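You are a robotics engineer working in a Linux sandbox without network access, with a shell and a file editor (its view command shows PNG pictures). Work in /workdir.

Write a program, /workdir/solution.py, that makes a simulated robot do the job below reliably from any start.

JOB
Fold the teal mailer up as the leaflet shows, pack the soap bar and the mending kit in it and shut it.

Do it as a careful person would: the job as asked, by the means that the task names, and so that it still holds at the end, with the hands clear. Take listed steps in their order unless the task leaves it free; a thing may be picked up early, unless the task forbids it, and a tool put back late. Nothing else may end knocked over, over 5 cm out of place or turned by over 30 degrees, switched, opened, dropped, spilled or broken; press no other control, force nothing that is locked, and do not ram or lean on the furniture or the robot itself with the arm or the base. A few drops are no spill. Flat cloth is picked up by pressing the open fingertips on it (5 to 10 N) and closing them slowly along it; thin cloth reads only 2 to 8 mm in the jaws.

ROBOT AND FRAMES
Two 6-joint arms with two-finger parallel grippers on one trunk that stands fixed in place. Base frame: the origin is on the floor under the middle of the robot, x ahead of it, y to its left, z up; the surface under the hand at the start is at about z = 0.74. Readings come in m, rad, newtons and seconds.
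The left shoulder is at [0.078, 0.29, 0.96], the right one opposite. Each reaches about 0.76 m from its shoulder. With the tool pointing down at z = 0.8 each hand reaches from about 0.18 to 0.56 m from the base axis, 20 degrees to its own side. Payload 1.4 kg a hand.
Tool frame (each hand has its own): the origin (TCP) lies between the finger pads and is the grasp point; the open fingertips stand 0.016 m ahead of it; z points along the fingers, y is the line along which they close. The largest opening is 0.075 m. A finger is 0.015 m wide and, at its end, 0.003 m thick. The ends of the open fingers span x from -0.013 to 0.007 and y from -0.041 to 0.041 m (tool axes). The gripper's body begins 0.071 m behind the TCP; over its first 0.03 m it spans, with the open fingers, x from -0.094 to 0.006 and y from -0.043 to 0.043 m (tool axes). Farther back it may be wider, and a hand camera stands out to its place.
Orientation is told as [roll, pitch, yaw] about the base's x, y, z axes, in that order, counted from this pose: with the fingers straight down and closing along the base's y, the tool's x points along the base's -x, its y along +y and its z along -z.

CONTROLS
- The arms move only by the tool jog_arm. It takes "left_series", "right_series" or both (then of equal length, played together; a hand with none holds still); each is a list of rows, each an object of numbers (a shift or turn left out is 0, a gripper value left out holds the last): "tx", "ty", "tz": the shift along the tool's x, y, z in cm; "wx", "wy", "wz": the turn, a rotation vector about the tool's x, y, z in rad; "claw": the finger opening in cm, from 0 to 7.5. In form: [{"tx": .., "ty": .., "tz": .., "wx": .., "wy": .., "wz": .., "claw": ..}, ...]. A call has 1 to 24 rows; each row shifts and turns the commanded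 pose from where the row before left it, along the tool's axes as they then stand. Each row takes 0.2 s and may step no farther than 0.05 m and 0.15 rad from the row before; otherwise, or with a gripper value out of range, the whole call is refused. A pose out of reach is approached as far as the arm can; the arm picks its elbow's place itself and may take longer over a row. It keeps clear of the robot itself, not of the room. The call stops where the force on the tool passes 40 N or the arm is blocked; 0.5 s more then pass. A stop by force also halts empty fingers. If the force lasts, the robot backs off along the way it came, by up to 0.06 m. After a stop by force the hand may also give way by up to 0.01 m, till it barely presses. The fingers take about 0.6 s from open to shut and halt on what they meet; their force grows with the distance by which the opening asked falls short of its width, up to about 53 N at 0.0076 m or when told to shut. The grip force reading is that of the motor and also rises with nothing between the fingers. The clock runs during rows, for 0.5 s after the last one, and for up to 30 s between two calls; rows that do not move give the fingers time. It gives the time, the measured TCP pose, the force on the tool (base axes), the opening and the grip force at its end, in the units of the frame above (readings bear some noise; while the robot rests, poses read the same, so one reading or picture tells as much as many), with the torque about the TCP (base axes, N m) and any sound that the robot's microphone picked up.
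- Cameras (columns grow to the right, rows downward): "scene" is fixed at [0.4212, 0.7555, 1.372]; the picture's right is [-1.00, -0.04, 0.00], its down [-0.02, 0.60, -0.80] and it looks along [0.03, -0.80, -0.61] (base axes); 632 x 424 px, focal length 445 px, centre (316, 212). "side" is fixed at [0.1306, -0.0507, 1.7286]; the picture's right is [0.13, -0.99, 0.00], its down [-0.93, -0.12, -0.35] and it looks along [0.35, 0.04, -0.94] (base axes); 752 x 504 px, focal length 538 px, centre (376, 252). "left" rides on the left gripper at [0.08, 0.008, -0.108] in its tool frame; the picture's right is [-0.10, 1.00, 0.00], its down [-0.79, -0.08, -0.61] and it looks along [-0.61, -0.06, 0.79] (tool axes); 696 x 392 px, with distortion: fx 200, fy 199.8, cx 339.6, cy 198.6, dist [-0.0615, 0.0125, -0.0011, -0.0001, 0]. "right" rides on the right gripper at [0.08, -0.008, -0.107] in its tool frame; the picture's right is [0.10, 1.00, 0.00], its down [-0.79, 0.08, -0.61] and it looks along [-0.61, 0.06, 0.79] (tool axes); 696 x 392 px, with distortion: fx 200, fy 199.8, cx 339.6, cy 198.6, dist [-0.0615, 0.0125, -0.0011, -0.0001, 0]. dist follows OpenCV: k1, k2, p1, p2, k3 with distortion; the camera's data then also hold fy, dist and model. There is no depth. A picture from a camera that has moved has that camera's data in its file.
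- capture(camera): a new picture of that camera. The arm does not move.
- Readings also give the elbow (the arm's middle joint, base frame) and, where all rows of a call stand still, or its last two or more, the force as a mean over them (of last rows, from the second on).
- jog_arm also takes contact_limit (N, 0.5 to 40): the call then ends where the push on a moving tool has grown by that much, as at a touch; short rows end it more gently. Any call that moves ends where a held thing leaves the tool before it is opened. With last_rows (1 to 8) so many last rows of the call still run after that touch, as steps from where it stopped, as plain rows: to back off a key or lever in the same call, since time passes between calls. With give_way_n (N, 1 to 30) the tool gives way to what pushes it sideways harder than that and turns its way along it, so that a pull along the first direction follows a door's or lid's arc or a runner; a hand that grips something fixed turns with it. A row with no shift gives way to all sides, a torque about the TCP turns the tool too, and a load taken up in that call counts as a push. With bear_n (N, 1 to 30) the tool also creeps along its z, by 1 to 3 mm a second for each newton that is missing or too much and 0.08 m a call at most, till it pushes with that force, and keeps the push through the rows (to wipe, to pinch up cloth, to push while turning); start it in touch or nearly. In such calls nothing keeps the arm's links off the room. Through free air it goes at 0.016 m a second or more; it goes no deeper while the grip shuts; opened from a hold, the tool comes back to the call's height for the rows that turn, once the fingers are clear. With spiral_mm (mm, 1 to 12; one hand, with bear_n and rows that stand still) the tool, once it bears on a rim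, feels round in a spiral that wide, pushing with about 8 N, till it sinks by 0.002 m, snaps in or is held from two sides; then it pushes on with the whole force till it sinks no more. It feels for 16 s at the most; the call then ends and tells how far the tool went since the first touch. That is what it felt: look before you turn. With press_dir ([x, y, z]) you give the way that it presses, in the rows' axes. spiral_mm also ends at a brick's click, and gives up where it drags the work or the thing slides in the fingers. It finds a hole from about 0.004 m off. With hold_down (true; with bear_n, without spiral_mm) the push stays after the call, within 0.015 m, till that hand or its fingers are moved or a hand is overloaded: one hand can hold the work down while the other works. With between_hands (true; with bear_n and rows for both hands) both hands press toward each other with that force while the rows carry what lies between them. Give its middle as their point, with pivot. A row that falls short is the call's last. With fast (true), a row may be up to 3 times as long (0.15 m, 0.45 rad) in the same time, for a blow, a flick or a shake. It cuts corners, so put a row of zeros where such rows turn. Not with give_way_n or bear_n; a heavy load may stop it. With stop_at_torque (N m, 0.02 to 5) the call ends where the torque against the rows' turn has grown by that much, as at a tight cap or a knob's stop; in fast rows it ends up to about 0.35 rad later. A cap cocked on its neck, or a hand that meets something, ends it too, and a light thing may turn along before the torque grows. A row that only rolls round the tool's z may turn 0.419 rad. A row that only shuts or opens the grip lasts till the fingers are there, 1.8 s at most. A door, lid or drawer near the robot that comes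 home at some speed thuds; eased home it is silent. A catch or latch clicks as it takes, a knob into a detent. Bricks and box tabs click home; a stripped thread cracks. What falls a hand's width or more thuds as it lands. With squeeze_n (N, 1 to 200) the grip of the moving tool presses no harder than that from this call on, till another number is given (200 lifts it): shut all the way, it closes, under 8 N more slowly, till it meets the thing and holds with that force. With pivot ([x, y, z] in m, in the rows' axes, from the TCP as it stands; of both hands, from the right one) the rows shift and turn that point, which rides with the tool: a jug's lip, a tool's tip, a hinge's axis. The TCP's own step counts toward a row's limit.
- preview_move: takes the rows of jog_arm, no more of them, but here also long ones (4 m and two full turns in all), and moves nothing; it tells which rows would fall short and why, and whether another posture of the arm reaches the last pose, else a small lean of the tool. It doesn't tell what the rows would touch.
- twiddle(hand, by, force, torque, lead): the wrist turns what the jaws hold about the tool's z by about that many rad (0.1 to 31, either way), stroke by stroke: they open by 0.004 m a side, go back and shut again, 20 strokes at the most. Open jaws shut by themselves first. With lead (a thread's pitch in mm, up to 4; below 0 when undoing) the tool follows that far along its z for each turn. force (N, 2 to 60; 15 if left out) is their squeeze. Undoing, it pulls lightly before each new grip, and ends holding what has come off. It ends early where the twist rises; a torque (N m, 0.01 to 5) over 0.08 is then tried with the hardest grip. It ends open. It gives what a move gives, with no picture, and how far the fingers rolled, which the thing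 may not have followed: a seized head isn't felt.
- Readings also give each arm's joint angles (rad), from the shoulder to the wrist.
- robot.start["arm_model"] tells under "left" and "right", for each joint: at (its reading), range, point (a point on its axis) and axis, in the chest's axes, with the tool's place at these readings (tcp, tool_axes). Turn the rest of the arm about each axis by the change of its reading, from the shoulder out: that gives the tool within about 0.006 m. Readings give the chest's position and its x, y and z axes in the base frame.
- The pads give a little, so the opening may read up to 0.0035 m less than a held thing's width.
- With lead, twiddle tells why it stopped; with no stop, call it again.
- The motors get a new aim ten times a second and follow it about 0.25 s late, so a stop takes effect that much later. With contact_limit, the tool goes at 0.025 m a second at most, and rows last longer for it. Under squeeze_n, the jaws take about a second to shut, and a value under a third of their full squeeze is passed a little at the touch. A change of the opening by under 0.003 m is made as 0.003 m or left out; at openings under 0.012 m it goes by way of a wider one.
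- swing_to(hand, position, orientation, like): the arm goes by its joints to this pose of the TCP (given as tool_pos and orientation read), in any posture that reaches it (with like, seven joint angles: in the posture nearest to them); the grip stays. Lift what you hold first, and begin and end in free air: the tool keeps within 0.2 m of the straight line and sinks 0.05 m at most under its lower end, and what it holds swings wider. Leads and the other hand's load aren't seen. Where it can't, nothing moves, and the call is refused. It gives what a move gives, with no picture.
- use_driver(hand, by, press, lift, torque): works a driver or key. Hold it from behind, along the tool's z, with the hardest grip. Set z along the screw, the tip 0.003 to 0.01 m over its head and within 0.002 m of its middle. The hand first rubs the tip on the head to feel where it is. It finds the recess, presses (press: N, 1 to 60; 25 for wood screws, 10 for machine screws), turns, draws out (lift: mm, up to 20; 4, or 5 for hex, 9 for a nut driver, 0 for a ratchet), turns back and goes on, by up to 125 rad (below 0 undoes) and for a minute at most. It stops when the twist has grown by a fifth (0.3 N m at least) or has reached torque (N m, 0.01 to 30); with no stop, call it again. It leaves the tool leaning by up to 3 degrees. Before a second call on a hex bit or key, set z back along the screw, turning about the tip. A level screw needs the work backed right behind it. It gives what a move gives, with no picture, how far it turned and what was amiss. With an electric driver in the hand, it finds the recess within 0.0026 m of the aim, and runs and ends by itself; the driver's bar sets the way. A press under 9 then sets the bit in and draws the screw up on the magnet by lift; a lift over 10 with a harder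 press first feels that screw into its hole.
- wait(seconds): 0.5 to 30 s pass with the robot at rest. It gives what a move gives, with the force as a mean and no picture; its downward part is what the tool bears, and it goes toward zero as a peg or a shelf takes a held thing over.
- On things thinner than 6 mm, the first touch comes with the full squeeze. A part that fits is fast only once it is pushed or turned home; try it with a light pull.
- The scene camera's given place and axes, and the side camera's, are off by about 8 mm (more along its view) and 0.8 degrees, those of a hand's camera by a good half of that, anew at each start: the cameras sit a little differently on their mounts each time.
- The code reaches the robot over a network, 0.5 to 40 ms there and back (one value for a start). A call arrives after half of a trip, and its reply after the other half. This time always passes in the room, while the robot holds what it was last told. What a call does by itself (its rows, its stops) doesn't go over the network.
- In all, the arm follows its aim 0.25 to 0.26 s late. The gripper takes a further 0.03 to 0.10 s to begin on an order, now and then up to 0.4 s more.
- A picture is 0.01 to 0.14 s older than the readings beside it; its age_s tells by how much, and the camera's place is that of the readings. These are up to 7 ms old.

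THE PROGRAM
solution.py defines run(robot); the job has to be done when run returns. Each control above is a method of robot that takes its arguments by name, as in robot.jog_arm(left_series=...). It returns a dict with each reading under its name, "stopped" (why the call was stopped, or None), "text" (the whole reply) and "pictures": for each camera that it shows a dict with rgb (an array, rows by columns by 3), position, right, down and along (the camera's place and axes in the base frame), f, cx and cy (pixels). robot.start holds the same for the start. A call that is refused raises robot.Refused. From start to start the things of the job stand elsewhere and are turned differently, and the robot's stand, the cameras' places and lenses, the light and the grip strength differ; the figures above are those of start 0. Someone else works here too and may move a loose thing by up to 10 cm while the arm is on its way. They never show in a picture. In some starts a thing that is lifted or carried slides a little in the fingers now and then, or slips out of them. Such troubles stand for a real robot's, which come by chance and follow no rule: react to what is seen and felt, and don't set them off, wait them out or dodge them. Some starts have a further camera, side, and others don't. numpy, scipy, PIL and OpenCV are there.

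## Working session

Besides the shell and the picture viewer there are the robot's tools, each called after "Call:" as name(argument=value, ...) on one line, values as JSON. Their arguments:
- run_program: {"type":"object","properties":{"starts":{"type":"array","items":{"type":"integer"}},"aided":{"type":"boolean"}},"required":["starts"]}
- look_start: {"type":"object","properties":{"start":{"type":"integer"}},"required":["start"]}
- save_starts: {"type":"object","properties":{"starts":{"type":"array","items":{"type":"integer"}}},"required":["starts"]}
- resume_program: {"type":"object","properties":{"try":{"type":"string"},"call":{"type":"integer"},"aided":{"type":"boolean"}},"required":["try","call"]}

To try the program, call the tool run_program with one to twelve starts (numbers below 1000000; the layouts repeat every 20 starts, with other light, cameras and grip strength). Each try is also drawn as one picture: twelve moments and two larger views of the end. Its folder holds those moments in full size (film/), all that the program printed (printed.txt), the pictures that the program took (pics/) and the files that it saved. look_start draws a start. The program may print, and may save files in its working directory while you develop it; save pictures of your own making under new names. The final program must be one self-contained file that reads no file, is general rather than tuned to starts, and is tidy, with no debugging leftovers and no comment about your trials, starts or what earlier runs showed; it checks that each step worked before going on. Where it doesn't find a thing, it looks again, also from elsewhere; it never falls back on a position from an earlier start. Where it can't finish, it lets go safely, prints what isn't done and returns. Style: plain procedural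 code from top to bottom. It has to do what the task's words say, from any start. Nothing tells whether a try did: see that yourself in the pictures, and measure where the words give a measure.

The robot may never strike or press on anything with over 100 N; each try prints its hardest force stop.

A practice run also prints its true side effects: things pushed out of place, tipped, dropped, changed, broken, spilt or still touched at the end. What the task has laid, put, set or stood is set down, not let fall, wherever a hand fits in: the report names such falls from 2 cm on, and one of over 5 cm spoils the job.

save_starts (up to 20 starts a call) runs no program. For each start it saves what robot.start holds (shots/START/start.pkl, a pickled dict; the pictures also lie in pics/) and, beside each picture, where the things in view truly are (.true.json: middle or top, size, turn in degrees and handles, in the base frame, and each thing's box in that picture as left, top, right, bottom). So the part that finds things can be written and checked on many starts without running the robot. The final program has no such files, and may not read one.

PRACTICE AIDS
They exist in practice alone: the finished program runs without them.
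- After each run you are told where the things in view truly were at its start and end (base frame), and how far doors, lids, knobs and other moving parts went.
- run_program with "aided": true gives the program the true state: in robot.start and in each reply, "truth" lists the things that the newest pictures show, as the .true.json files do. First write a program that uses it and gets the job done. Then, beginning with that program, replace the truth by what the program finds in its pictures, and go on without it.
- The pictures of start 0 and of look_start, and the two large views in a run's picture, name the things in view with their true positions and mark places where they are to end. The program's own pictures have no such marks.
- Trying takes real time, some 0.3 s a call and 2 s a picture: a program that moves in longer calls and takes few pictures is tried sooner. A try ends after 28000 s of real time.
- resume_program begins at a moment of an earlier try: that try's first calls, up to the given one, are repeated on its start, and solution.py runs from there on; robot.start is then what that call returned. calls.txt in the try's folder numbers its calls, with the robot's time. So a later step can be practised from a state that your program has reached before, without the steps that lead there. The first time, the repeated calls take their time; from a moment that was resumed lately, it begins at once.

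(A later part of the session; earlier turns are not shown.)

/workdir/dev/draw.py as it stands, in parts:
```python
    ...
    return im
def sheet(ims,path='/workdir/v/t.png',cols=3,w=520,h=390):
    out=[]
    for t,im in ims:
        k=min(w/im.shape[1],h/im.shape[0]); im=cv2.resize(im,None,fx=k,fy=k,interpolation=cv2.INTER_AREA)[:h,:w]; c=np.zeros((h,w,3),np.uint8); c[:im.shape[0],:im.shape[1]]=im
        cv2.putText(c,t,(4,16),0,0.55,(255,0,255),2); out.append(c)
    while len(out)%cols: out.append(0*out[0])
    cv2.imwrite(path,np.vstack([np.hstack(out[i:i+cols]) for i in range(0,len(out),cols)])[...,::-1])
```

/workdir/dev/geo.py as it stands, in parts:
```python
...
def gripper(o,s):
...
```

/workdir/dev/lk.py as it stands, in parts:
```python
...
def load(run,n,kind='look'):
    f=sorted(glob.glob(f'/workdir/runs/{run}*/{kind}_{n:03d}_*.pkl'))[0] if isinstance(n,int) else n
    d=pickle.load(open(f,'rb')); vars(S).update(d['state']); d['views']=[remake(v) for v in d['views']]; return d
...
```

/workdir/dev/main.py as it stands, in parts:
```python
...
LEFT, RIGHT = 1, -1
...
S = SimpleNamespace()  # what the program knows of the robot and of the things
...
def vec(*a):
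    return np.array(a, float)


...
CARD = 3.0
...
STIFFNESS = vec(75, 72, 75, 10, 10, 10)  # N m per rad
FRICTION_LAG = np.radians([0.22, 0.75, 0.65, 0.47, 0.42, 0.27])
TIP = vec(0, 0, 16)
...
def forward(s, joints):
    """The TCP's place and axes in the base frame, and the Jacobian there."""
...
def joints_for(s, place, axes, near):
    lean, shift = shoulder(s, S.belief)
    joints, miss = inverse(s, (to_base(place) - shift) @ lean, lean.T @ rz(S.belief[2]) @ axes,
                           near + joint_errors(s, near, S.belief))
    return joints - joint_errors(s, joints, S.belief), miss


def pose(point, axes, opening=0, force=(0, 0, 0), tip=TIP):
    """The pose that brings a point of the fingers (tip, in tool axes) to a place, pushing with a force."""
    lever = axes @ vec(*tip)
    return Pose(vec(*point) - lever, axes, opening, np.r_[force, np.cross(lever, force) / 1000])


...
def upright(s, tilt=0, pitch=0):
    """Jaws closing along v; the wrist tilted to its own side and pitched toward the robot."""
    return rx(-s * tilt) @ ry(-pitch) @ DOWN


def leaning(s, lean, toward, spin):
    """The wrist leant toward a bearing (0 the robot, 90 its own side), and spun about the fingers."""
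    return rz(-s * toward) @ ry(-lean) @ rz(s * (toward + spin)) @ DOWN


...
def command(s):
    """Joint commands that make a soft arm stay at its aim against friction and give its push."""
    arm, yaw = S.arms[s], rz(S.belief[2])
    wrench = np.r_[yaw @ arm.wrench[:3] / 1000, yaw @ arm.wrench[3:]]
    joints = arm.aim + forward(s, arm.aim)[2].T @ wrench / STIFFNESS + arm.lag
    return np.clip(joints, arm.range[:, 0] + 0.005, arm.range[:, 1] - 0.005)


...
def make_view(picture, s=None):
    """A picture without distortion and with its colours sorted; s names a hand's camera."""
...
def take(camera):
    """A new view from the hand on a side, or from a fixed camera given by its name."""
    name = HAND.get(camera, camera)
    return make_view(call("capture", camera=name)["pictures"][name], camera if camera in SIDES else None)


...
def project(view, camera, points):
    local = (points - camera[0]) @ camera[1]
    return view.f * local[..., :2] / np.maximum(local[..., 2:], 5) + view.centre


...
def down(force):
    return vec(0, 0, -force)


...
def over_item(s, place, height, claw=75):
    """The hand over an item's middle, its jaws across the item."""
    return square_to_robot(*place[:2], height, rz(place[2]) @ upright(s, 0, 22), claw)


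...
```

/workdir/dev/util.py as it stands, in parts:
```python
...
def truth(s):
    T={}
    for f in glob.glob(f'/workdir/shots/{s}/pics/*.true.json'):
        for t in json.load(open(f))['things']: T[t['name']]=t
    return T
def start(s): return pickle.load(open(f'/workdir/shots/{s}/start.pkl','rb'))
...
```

View /workdir/runs/083_start1/film.png

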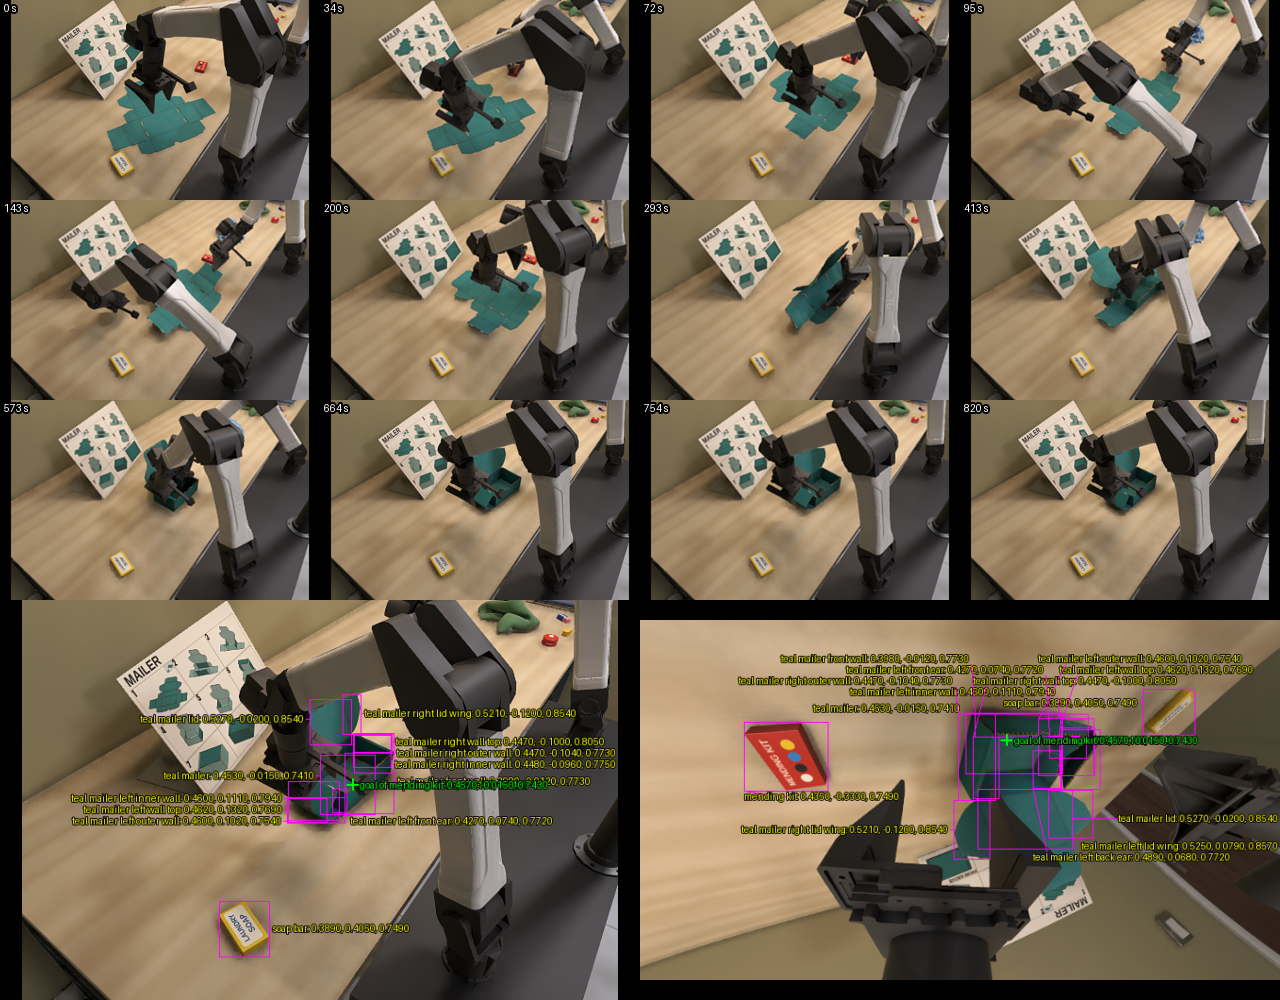

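```bash
cd /workdir; cat dev/dry.py; cat > /tmp/a.py <<'E'
import sys; sys.path.insert(0,'/workdir/dev')
import pickle, numpy as np
from main import *
np.set_printoptions(suppress=True,precision=2,linewidth=200)
st,n,last,what=pickle.load(open('/workdir/runs/083_start1/state_66.pkl','rb')); vars(S).update(st)
print(S.arms[-1].range, S.reply['text'])
for v,z in((238,25),(230,4),(210,4),(200,18)):
    p=pose((0,-v,z),upright(RIGHT,52,8),26,tip=(0,-13,16)); q,m=joints_for(-1,p.place,p.axes,S.arms[-1].aim)
    J=forward(-1,q)[2].copy(); J[:3]/=1000
    print(np.degrees(q),np.linalg.svd(J)[1], np.abs(np.linalg.inv(J.T)[:3]*FRICTION_LAG*STIFFNESS).sum(1))
E
python /tmp/a.py
```

```text
"""kinematic dry run: perfect arm, looks accept what is expected"""
import sys, main as M, util, numpy as np, inspect
from main import *
import geo
np.set_printoptions(suppress=True,precision=0,linewidth=200)
class Fake:
    class Refused(Exception): pass
    def __init__(s,st): s.start=st; s.r={k:v for k,v in st.items()}; s.t=0; s.n=0
    def jog_arm(f,**k):
        f.n+=1
        for s in SIDES:
            rows=k.get(HAND[s]+'_series')
            if not rows: continue
            n=len(rows)
            for r in rows:
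                if np.linalg.norm([r['tx'],r['ty'],r['tz']])>5 or np.linalg.norm([r['wx'],r['wy'],r['wz']])>0.15: print('  ROW',where(),r)
            q=S.arms[s].sent; p,a,_=forward(s,q)
            f.r[HAND[s]+'_tool_pos']=p/1000; f.r[HAND[s]+'_orientation']=Rotation.from_matrix(a@DOWN).as_euler('xyz'); f.r[HAND[s]+'_joint angles']=np.insert(q,2,0)
            f.r[HAND[s]+'_opening']=max(rows[-1]['claw']/100,0.002)
        f.t+=n*0.2+0.5; f.r['text']=''; return dict(f.r)
    def swing_to(f,**k): return dict(f.r)
def where():
    st=[x for x in inspect.stack() if x.filename.endswith('main.py') and x.function not in('move','play','call','<lambda>','<listcomp>')]
    return '<'.join(f'{x.function}:{x.lineno}' for x in st[:2])
def dry(n,full=True,x0=None):
    st=util.start(n); T=util.truth(n); f=Fake(st); begin(f); t=T['teal mailer']; S.belief[:3]=t['centre'][0]*1000,t['centre'][1]*1000,t['yaw']+90
    items={k:vec(T[k]['centre'][0]*1000,T[k]['centre'][1]*1000,T[k]['yaw']) for k in ITEMS}; pics=[0]
    def take(c): pics[0]+=1; return c
    M.take=take; M.mount_camera=lambda *a:None; M.find_mailer=lambda:None; M.check_held=lambda *a:None
    M.fit_views=lambda v,b,sl,lo:SimpleNamespace(belief=b.copy(),doubt=S.doubt,folds=S.folds.copy(),found=vec(100),expected=vec(100))
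    M.spot_item=lambda v,k,floor=0:(0.01,items[k])
    def put(s,name,goal): items[name]=np.r_[to_base(goal.place+goal.axes@TIP)[:2],0]; print('   put',name,items[name]); put0(s,name,goal)
    M.put_down=put
    def jf(s,place,axes,near):
        q,miss=jf0(s,place,axes,near)
        if inspect.stack(0)[1].function=='move': worst[0]=max(worst[0],miss); trace.append((s,place,axes,S.arms[s].opening))
        return q,miss
    def mv(paths,**k):
        worst[0]=0; trace.clear(); before={s:aim(s) for s in SIDES}
        mv0(paths,**k); o=''
        if worst[0]>1.5: o+=f' miss {worst[0]:.1f}'
        cur={s:(before[s].place,before[s].axes,before[s].opening) for s in SIDES}; ap=(999,''); sh=999
        per={s:[t[1:] for t in trace if t[0]==s] for s in SIDES}; N=max(map(len,per.values()))
        for i in list(range(N-1,-1,-3)):
            for s in SIDES:
                if per[s]: cur[s]=per[s][i]
            if np.linalg.norm(cur[1][0]-cur[-1][0])<330: ap=min(ap,geo.apart(cur[1][:2],cur[1][2],cur[-1][:2],cur[-1][2]))
            for s in SIDES:
                if per[s]: sh=min(sh,geo.shelf((to_base(cur[s][0])-[0,0,740],rz(S.belief[2])@cur[s][1]),cur[s][2],s,0))
        if ap[0]<30: o+=f' apart {ap}'
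        if sh<12: o+=f' shelf {sh}'
        if o: print('  ',where(),o)
    worst=[0]; trace=[]; M.joints_for=jf; M.move=mv
    print('start',n,S.belief[:3])
    try:
        prepare()
        for what,step,done,x in STEPS:
            if not full and 'pack' not in what and 'back wall' not in what: continue
            bring_to(x or S.flat_x); step(); survey()
            if full: print(what,f'{f.t:.0f}s',f.n,'calls',pics[0],'pics',done())
    except Trouble as e:
        import traceback; print('  TROUBLE',e,[f'{x.name}:{x.lineno}' for x in traceback.extract_tb(e.__traceback__)][-4:])
put0,jf0,mv0=M.put_down,M.joints_for,M.move
if __name__=='__main__':
    for a in sys.argv[1:]: dry(int(a.rstrip('f')),a.endswith('f'))
[[-2.58  3.02]
 [-1.54  2.06]
 [ 0.03  3.05]
 [-1.54  1.54]
 [ 0.03  3.11]
 [-2.06  2.06]] time: 83.3
left_tool_pos: [0.3389, 0.1868, 0.891]
left_orientation: [-0.384, -0.07, 0.145]
left_wrist_force: [2.4, 0.1, 0.0]
left_ft_torque: [0.05, 0.0, 0.0]
left_opening: 0.075
left_grip_force: 0.0
left_joint angles: [0.154, 0.157, 0.0, 2.063, 0.738, 1.225, 0.318]
left_elbow: [0.1199, 0.291, 1.2208]
right_tool_pos: [0.3403, -0.1582, 0.8922]
right_orientation: [0.401, -0.194, -0.032]
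right_wrist_force: [2.9, 0.4, 0.5]
right_ft_torque: [-0.05, -0.04, 0.01]
right_opening: 0.0744
right_grip_force: 0.0
right_joint angles: [0.257, 0.108, 0.0, 2.114, 0.618, 1.241, 0.298]
right_elbow: [0.1069, -0.2878, 1.222]
left joints allow a turn about the tool's z of: [2.443, -1.745]
right joints allow a turn about the tool's z of: [1.745, -2.443]
chest position: [0.0001, -0.0002, 0.9599]
chest axes: [[1.0, 0.0, 0.0], [0.0, 1.0, 0.0], [0.0, 0.0, 1.0]]
[-12.54  37.27 122.54  18.35  35.16  -6.94] [1.98 1.17 1.01 0.25 0.19 0.1 ] [5.95 4.85 3.41]
[-11.08  40.94 123.43  11.85  35.17  -4.53] [1.98 1.17 1.01 0.25 0.19 0.1 ] [5.79 4.55 3.84]
[ -7.45  40.05 125.71   5.65  35.39   1.44] [1.98 1.19 0.99 0.25 0.19 0.1 ] [5.83 4.05 3.95]
[ -5.64  36.8  126.84   5.4   35.62   4.39] [1.98 1.2  0.98 0.25 0.19 0.1 ] [6.   3.85 3.73]
```

```bash
cd /workdir; grep -l "click" runs/*/log.txt runs/*/printed.txt 2>/dev/null | tr '\n' ' '; echo; for f in $(grep -l "click" runs/0[0-7]*/log.txt runs/0[0-7]*/printed.txt 2>/dev/null | tail -4); do echo "--- $f"; grep -B3 -A2 "click" $f | cut -c1-230 | head -24; done; sed -n '/== rolling the right/,$p' runs/082_start0/log.txt | grep "roll_side\|LOOK" | cut -c1-170 | head -20; sed -n 60,80p dev/geo.py
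```

```text
runs/062_start0/log.txt runs/065_start0/log.txt runs/080_start0/log.txt runs/082_start0/log.txt runs/083_start0/log.txt runs/083_start1/log.txt runs/083_start2/log.txt runs/083_start3/log.txt 
--- runs/062_start0/log.txt
0.5
#137 o24 R2,-76,16 e2,2,5 F0,0,-1 o25.8 | F=87 B=88 Lt=12 Lfe=86 Lbe=93 Ro=89 Rt=98 Ri=63 Rfe=89 Rbe=89 Rw=-1 B+lid~66 | b 0,0,1 y-1 t0
8.6
#138 o18 R1,-82,16 e1,-1,5 F0,0,-1 o17.7 | F=87 B=87 Lt=12 Lfe=86 Lbe=93 Ro=90 Rt=80 Ri=99 Rfe=89 Rbe=90 Rw=-1 B+lid~66 | b 0,0,1 y-1 t0 heard: click, click stopped in row 3 (right hand): the held thing left the tool; the commande
#139 o18 R1,-82,16 e1,-1,5 F0,0,-1 o17.7 | F=88 B=88 Lt=12 Lfe=86 Lbe=93 Ro=90 Rt=80 Ri=99 Rfe=90 Rbe=90 Rw=-1 B+lid~66 | b 0,0,1 y-1 t0
0.0
--- runs/065_start0/log.txt
#171 touch L-1,87,66 e-1,1,0 F0,0,-4 o49.7 R-2,-88,64 e-2,-2,-2 F0,0,-4 o49.5 | Lo=90 Lt=81 Li=99 Lfe=90 Lbe=90 Lw=15 Ro=90 Rt=82 Ri=98 Rfe=90 Rbe=90 Rw=-1 F~89 B~89 B+lid~68 | b 1,0,1 y-1 t0 heard: click, click
#173 snap scene left  F=89 Lo=90 Lt=81 Li=99 Lfe=90 Lbe=90 Lw=15 Ro=90 Rt=82 Ri=98 Rfe=90 Rw=-1 B~89 B+lid~68 | b 1,0,1 y-1 t0
#174 f8 L-1,87,66 e-1,1,0 F0,0,-7 o49.7 R-2,-88,63 e-2,-2,-3 F0,0,-7 o49.2 | F=89 Lo=90 Lt=81 Li=99 Lfe=90 Lbe=90 Lw=15 Ro=90 Rt=82 Ri=98 Rfe=90 Rw=-1 B~89 B+lid~68 | b 1,0,1 y-1 t0
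#196 roll_side:1074 R-10,-239,29 e-2,-1,-1 F0,0,0 |  | -4,5,1,1
#197 LOOK glance:744<roll_side:1075 213/253 at 431,-2,-4 d0,0,0 err -4,5,1,1 | Lt=14(9) 
#198 roll_side:1076 R-11,-208,5 e-3,0,-1 F-1,0,0 |  | -4,5,1,1
#199 roll_side:1077 R-12,-73,83 e-4,5,5 F0,1,-1 o64.9 | B=84 Ro=90 Rt=29 Ri=10 Rfe=90 Rbe=90 | -4,5,1,1
#200 roll_side:1079 R-9,-70,36 e-1,3,6 F1,3,-4 o38.4 | Rt=93 Ri=38 | -4,5,1,1
#201 roll_side:1081 R1,-70,16 e2,1,6 F0,0,-2 o38.0 | Ri=55 | -4,5,1,1
#202 roll_side:1082 R3,-85,14 e3,0,5 F0,0,-2 o8.7 | Rt=79 Ri=101 | -4,5,1,1
#203 roll_side:1083 R-1,-87,11 e-1,-2,2 F0,0,-1 o29.9 |  | -4,5,1,1
#204 roll_side:1084 R-22,-157,124 e-2,-1,0 F0,0,0 o29.9 |  | -4,5,1,1
#209 LOOK survey:735<attempt:1320 547/620 at 431,-1,-3 d0,0,0 err -4,5,1,0 | Lt=14(9) Ro=90(90) Rt=60(79) Ri=100(100) 2.3s
#213 roll_side:1074 R-8,-239,30 e0,-1,0 F0,0,0 |  | -4,5,1,0
#214 LOOK glance:744<roll_side:1075 187/230 at 431,-2,-3 d0,0,0 err -4,5,1,0 | Lt=14(9) 
#215 roll_side:1076 R-11,-209,4 e-3,-1,-2 F0,0,0 |  | -4,5,1,0
#216 roll_side:1077 R-14,-75,80 e-6,4,2 F0,0,-1 o65.1 |  | -4,5,1,0
#217 ! roll_side:1079 heard: click, click
#217 roll_side:1079 R-14,-70,29 e-6,2,-2 F0,2,0 o38.0 | B=88 Rt=81 Ri=98 | -4,5,1,0
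#218 roll_side:1081 R-2,-71,10 e-1,0,0 F0,0,0 o38.0 |  | -4,5,1,0
#219 roll_side:1082 R-4,-86,8 e-4,0,-1 F0,0,0 o8.5 |  | -4,5,1,0
#220 roll_side:1083 R-3,-87,7 e-3,-1,-2 F0,0,1 o29.7 |  | -4,5,1,0
#221 roll_side:1084 R-23,-156,124 e-3,0,0 F0,0,0 o29.7 |  | -4,5,1,0
            y=x@pr[1].T+pr[0]; dd=(w[:,None]-y[None]).reshape(-1,3); d=ConvexHull(dd).equations[:,3].max()
            best=min(best,(round(d),n+'/'+m))
    return best
def lean(s,deg,az,spin=0):
    """wrist leans by deg toward azimuth az (0: to the robot, 90: outward); spin turns it about its own axis"""
    return Rz(-s*az)@Ry(-deg)@Rz(s*(az+spin))@DOWN
def shelf(pose,o,s,x0):
    best=1e9
    for n,v in gripper(o,s).items():
        w=v@pose[1].T+pose[0]; w=np.vstack([w]+[(w[:,None]*t+w[None]*(1-t)).reshape(-1,3) for t in(.25,.5)])
        best=min(best,np.maximum(w[:,0]+x0-155,w[:,2]-122).min())
    return round(best)
def check(h,w,a,x0s=(330,420),other=None,tag='',lim=6):
    from reach import solve
    s=SG[h]; o=w[2] or 0; r=[]
    for x0 in x0s:
        q,e=solve(h,w,x0); sh=shelf(w,o,s,x0)
        r.append(f"{x0}:"+('X' if e>1e-3 else ','.join(f'{x:.0f}' for x in np.degrees(q)[2:]))+(f' SHELF{sh}' if sh<15 else ''))
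    ap='' if other is None else apart(*((w,o,other,other[2] or 0) if s>0 else (other,other[2] or 0,w,o)))
    print(tag,*r,'|',clear(w,o,s,a,lim),ap if ap and ap[0]<70 else '')
if __name__=='__main__':
```

```bash
cd /workdir; cat > /tmp/a.py <<'E'
import sys; sys.path.insert(0,'/workdir/dev')
import pickle, numpy as np, glob, geo
from main import *
np.set_printoptions(suppress=True,precision=1,linewidth=200)
def rep(s,p):
    arm=S.arms[s]; q,m=joints_for(s,p.place,p.axes,arm.aim); arm.aim=q; arm.wrench=p.wrench; arm.lag=np.zeros(6)
    for nm,qq in(('aim',q),('cmd',command(s))):
        pl,ax,_=forward(s,qq); o={}
        for n,v in geo.gripper(p.opening,s).items():
            w=v@ax.T+pl; i=w[:,0].argmin(); j=np.maximum(w[:,0]-155,w[:,2]-862).argmin(); o[n]=w[j].round()
        print(nm,'tip',pl+ax@TIP,np.degrees(qq),{k:tuple(map(int,v)) for k,v in o.items() if k in('body','wrist','cam')})
st,n,last,what=pickle.load(open('/workdir/runs/083_start3/state_64.pkl','rb')); vars(S).update(st); print(S.belief[:3])
rep(-1,pose((-22,-15,CARD),leaning(RIGHT,40,0,-90),0,down(20)))
st,n,last,what=pickle.load(open('/workdir/runs/083_start0/state_54.pkl','rb')); vars(S).update(st); print(S.belief[:3])
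rep(-1,pose((-22,-15,CARD),leaning(RIGHT,40,0,-90),0,down(20)))
st,n,last,what=pickle.load(open('/workdir/runs/083_start2/state_30.pkl','rb')); vars(S).update(st); print(S.belief[:3])
rep(1,over_item(1,vec(284,241,19),5)); rep(1,over_item(1,vec(284,241,19),35)); rep(1,over_item(1,vec(290,243,19),60))
E
python /tmp/a.py; python - <<'E'
import json,glob
for n in range(20):
    f=glob.glob(f'/workdir/shots/{n}/pics/*scene*.true.json')
    if not f: continue
    t=json.load(open(f[0])); t=t if isinstance(t,list) else t.get('things',t)
    print(n,[(x['name'][:8],[round(1000*c) for c in x['centre'][:2]],round(x['yaw'])) for x in t if 'mailer ' not in x['name']])
E
```

```text
[344.3   1.8  -3.6]
aim tip [315.9 -14.1 740.1] [ 66.5  41.9 114.8   8.2 125.7 -23.7] {'body': (209, -13, 805), 'wrist': (147, 41, 905), 'cam': (210, -109, 854)}
cmd tip [262.8 -42.9 678.5] [ 66.5  47.4 117.4  10.1 112.3 -20.6] {'body': (178, -38, 770), 'wrist': (146, 20, 881), 'cam': (192, -133, 820)}
[360.7  -3.4  -3. ]
aim tip [332.   -8.6 744.4] [ 64.5  41.3 114.9   4.8 124.5 -27.4] {'body': (225, -11, 808), 'wrist': (161, 38, 909), 'cam': (227, -109, 854)}
cmd tip [274.6 -44.  679.1] [ 64.5  47.  117.8   8.4 111.5 -24.2] {'body': (190, -42, 771), 'wrist': (157, 15, 883), 'cam': (207, -137, 821)}
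[ 392.2 -164.2   10.6]
aim tip [273.  248.9 742.3] [ 18.   10.  154.4   1.4 103.4  35.7] {'body': (218, 270, 852), 'wrist': (248, 235, 856), 'cam': (139, 221, 822)}
cmd tip [273.  248.9 742.3] [ 18.   10.  154.4   1.4 103.4  35.7] {'body': (218, 270, 852), 'wrist': (248, 235, 856), 'cam': (139, 221, 822)}
aim tip [273.7 248.7 772. ] [ 18.    1.9 152.1  11.8 103.4  35.7] {'body': (219, 270, 882), 'wrist': (248, 235, 886), 'cam': (140, 221, 851)}
cmd tip [273.7 248.7 772. ] [ 18.    1.9 152.1  11.8 103.4  35.7] {'body': (219, 270, 882), 'wrist': (248, 235, 886), 'cam': (140, 221, 851)}
aim tip [280.1 250.4 796.6] [ 17.   -2.5 148.4  19.7 103.1  34.7] {'body': (225, 272, 907), 'wrist': (255, 237, 911), 'cam': (156, 196, 875)}
cmd tip [280.1 250.4 796.6] [ 17.   -2.5 148.4  19.7 103.1  34.7] {'body': (225, 272, 907), 'wrist': (255, 237, 911), 'cam': (156, 196, 875)}
0 [('teal mai', [369, -19], -100), ('soap bar', [449, 330], 41), ('mending ', [491, -334], -180)]
1 [('teal mai', [387, 164], -119), ('soap bar', [389, 405], -18), ('mending ', [440, -246], 104)]
2 [('teal mai', [393, -157], -78), ('soap bar', [365, 246], 29), ('mending ', [381, -439], 48)]
3 [('teal mai', [275, 7], -104), ('soap bar', [402, 251], -63), ('mending ', [370, -348], 110)]
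4 [('teal mai', [276, 15], -106), ('soap bar', [396, 370], -13), ('mending ', [326, -274], -30)]
5 [('teal mai', [294, -78], -84), ('soap bar', [379, 270], -45), ('mending ', [303, -382], -108)]Traceback (most recent call last):
  File "<stdin>", line 6, in <module>
KeyError: 'yaw'
```

```bash
cd /workdir; cat > /tmp/a.py <<'E'
import sys; sys.path.insert(0,'/workdir/dev')
import util, cv2, numpy as np
from main import *
xs={n:util.truth(n)['teal mailer']['centre'][0] for n in range(20)}; print(sorted((round(v*1000),k) for k,v in xs.items()))
order=sorted(xs,key=xs.get); ims=[]
for n in order[:4]+order[-2:]:
    p=util.start(n)['pictures']['scene']; v=make_view(p); im=np.ascontiguousarray(p['rgb'][...,::-1])
    for x,c in((260,(255,0,0)),(300,(255,255,0)),(620,(0,255,0)),(660,(0,0,255)),(700,(255,0,255))):
        q=project(v,v.given,vec((x,-300,740),(x,0,740),(x,300,740))); cv2.polylines(im,[q.astype(np.int32)],False,c,1); cv2.circle(im,tuple(q[1].astype(int)),3,c,1)
    cv2.putText(im,str(n),(5,20),0,0.7,(255,255,255),2); ims.append(cv2.resize(im,(632,424)))
cv2.imwrite('/workdir/v/t.png',np.vstack([np.hstack(ims[:2]),np.hstack(ims[2:4]),np.hstack(ims[4:])]))
E
python /tmp/a.py
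```

```text
[(275, 3), (276, 4), (294, 5), (306, 7), (310, 11), (320, 13), (331, 9), (340, 6), (348, 15), (351, 8), (369, 0), (387, 1), (393, 2), (400, 10), (403, 14), (420, 18), (457, 16), (466, 17), (467, 19), (472, 12)]
```

View /workdir/v/t.png

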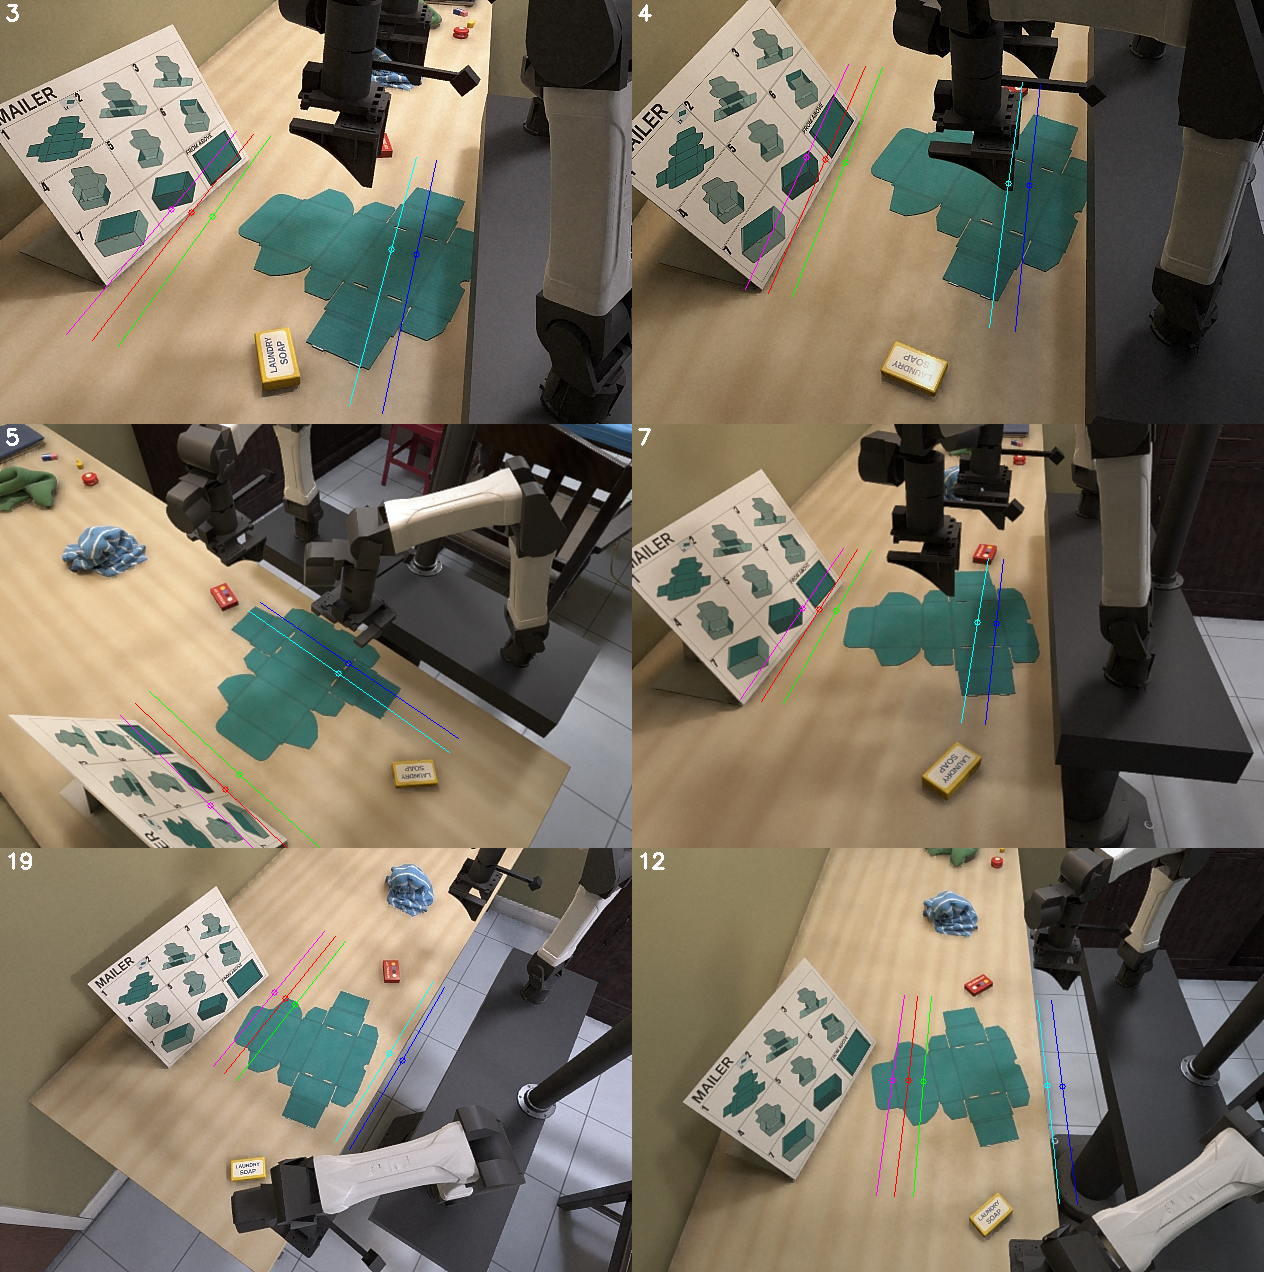

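```bash
cd /workdir; grep -rh -m1 "out of reach" runs/0[4-7]*/printed.txt runs/0[4-7]*/log.txt 2>/dev/null | cut -c1-420 | head -5; python - <<'E'
import pickle
st=pickle.load(open('/workdir/runs/083_start2/state_30.pkl','rb'))[0]; print([l for l in st['reply']['text'].split('\n') if 'short' in l], st['reply']['stopped'])
st=pickle.load(open('/workdir/runs/083_start3/state_82.pkl','rb'))[0]; print([l for l in st['reply']['text'].split('\n') if 'short' in l], st['reply']['stopped'])
E
cat dev/lk.py
```

```text
["left hand out of reach, approached as far as the arm can: row 3 (row 3: the arm would meet the robot's body; short by 0.007 m and 0.0 rad)"] None
["right hand out of reach, approached as far as the arm can: row 1 (row 1: the arm would meet the robot's body; short by 0.019 m and 0.0 rad)"] None
"""reload saved looks"""
import sys, glob, pickle, numpy as np, cv2, main as M, draw
from main import *
np.set_printoptions(suppress=True,precision=1,linewidth=220)
def remake(v):
    S.reply=S.reply
    rj=M.read_joints; M.read_joints=lambda s:v.joints
    w=make_view(dict(rgb=v.rgb,f=v.f,cx=v.centre[0],cy=v.centre[1],position=v.given[0]/1000,right=v.given[1][:,0],down=v.given[1][:,1],along=v.given[1][:,2]),v.side)
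    M.read_joints=rj; return w
def load(run,n,kind='look'):
    f=sorted(glob.glob(f'/workdir/runs/{run}*/{kind}_{n:03d}_*.pkl'))[0] if isinstance(n,int) else n
    d=pickle.load(open(f,'rb')); vars(S).update(d['state']); d['views']=[remake(v) for v in d['views']]; return d
def true_folds(d):
    f=d['folds'].copy()
    for k,v in d['tf'].items(): f[INDEX[k]]=v
    return f
if __name__=='__main__':
    ims=[]
    for a in sys.argv[2:]:
        d=load(sys.argv[1],int(a.rstrip('t'))); f=fit_views(d['views'],d['start'],d['slack'],d['loose'])
        for v in d['views']: ims.append((a,draw.overlay(v,fitted_camera(v,f),true_folds(d) if a.endswith('t') else f.folds,z=3)))
    draw.sheet(ims,cols=2,w=760,h=480)
```

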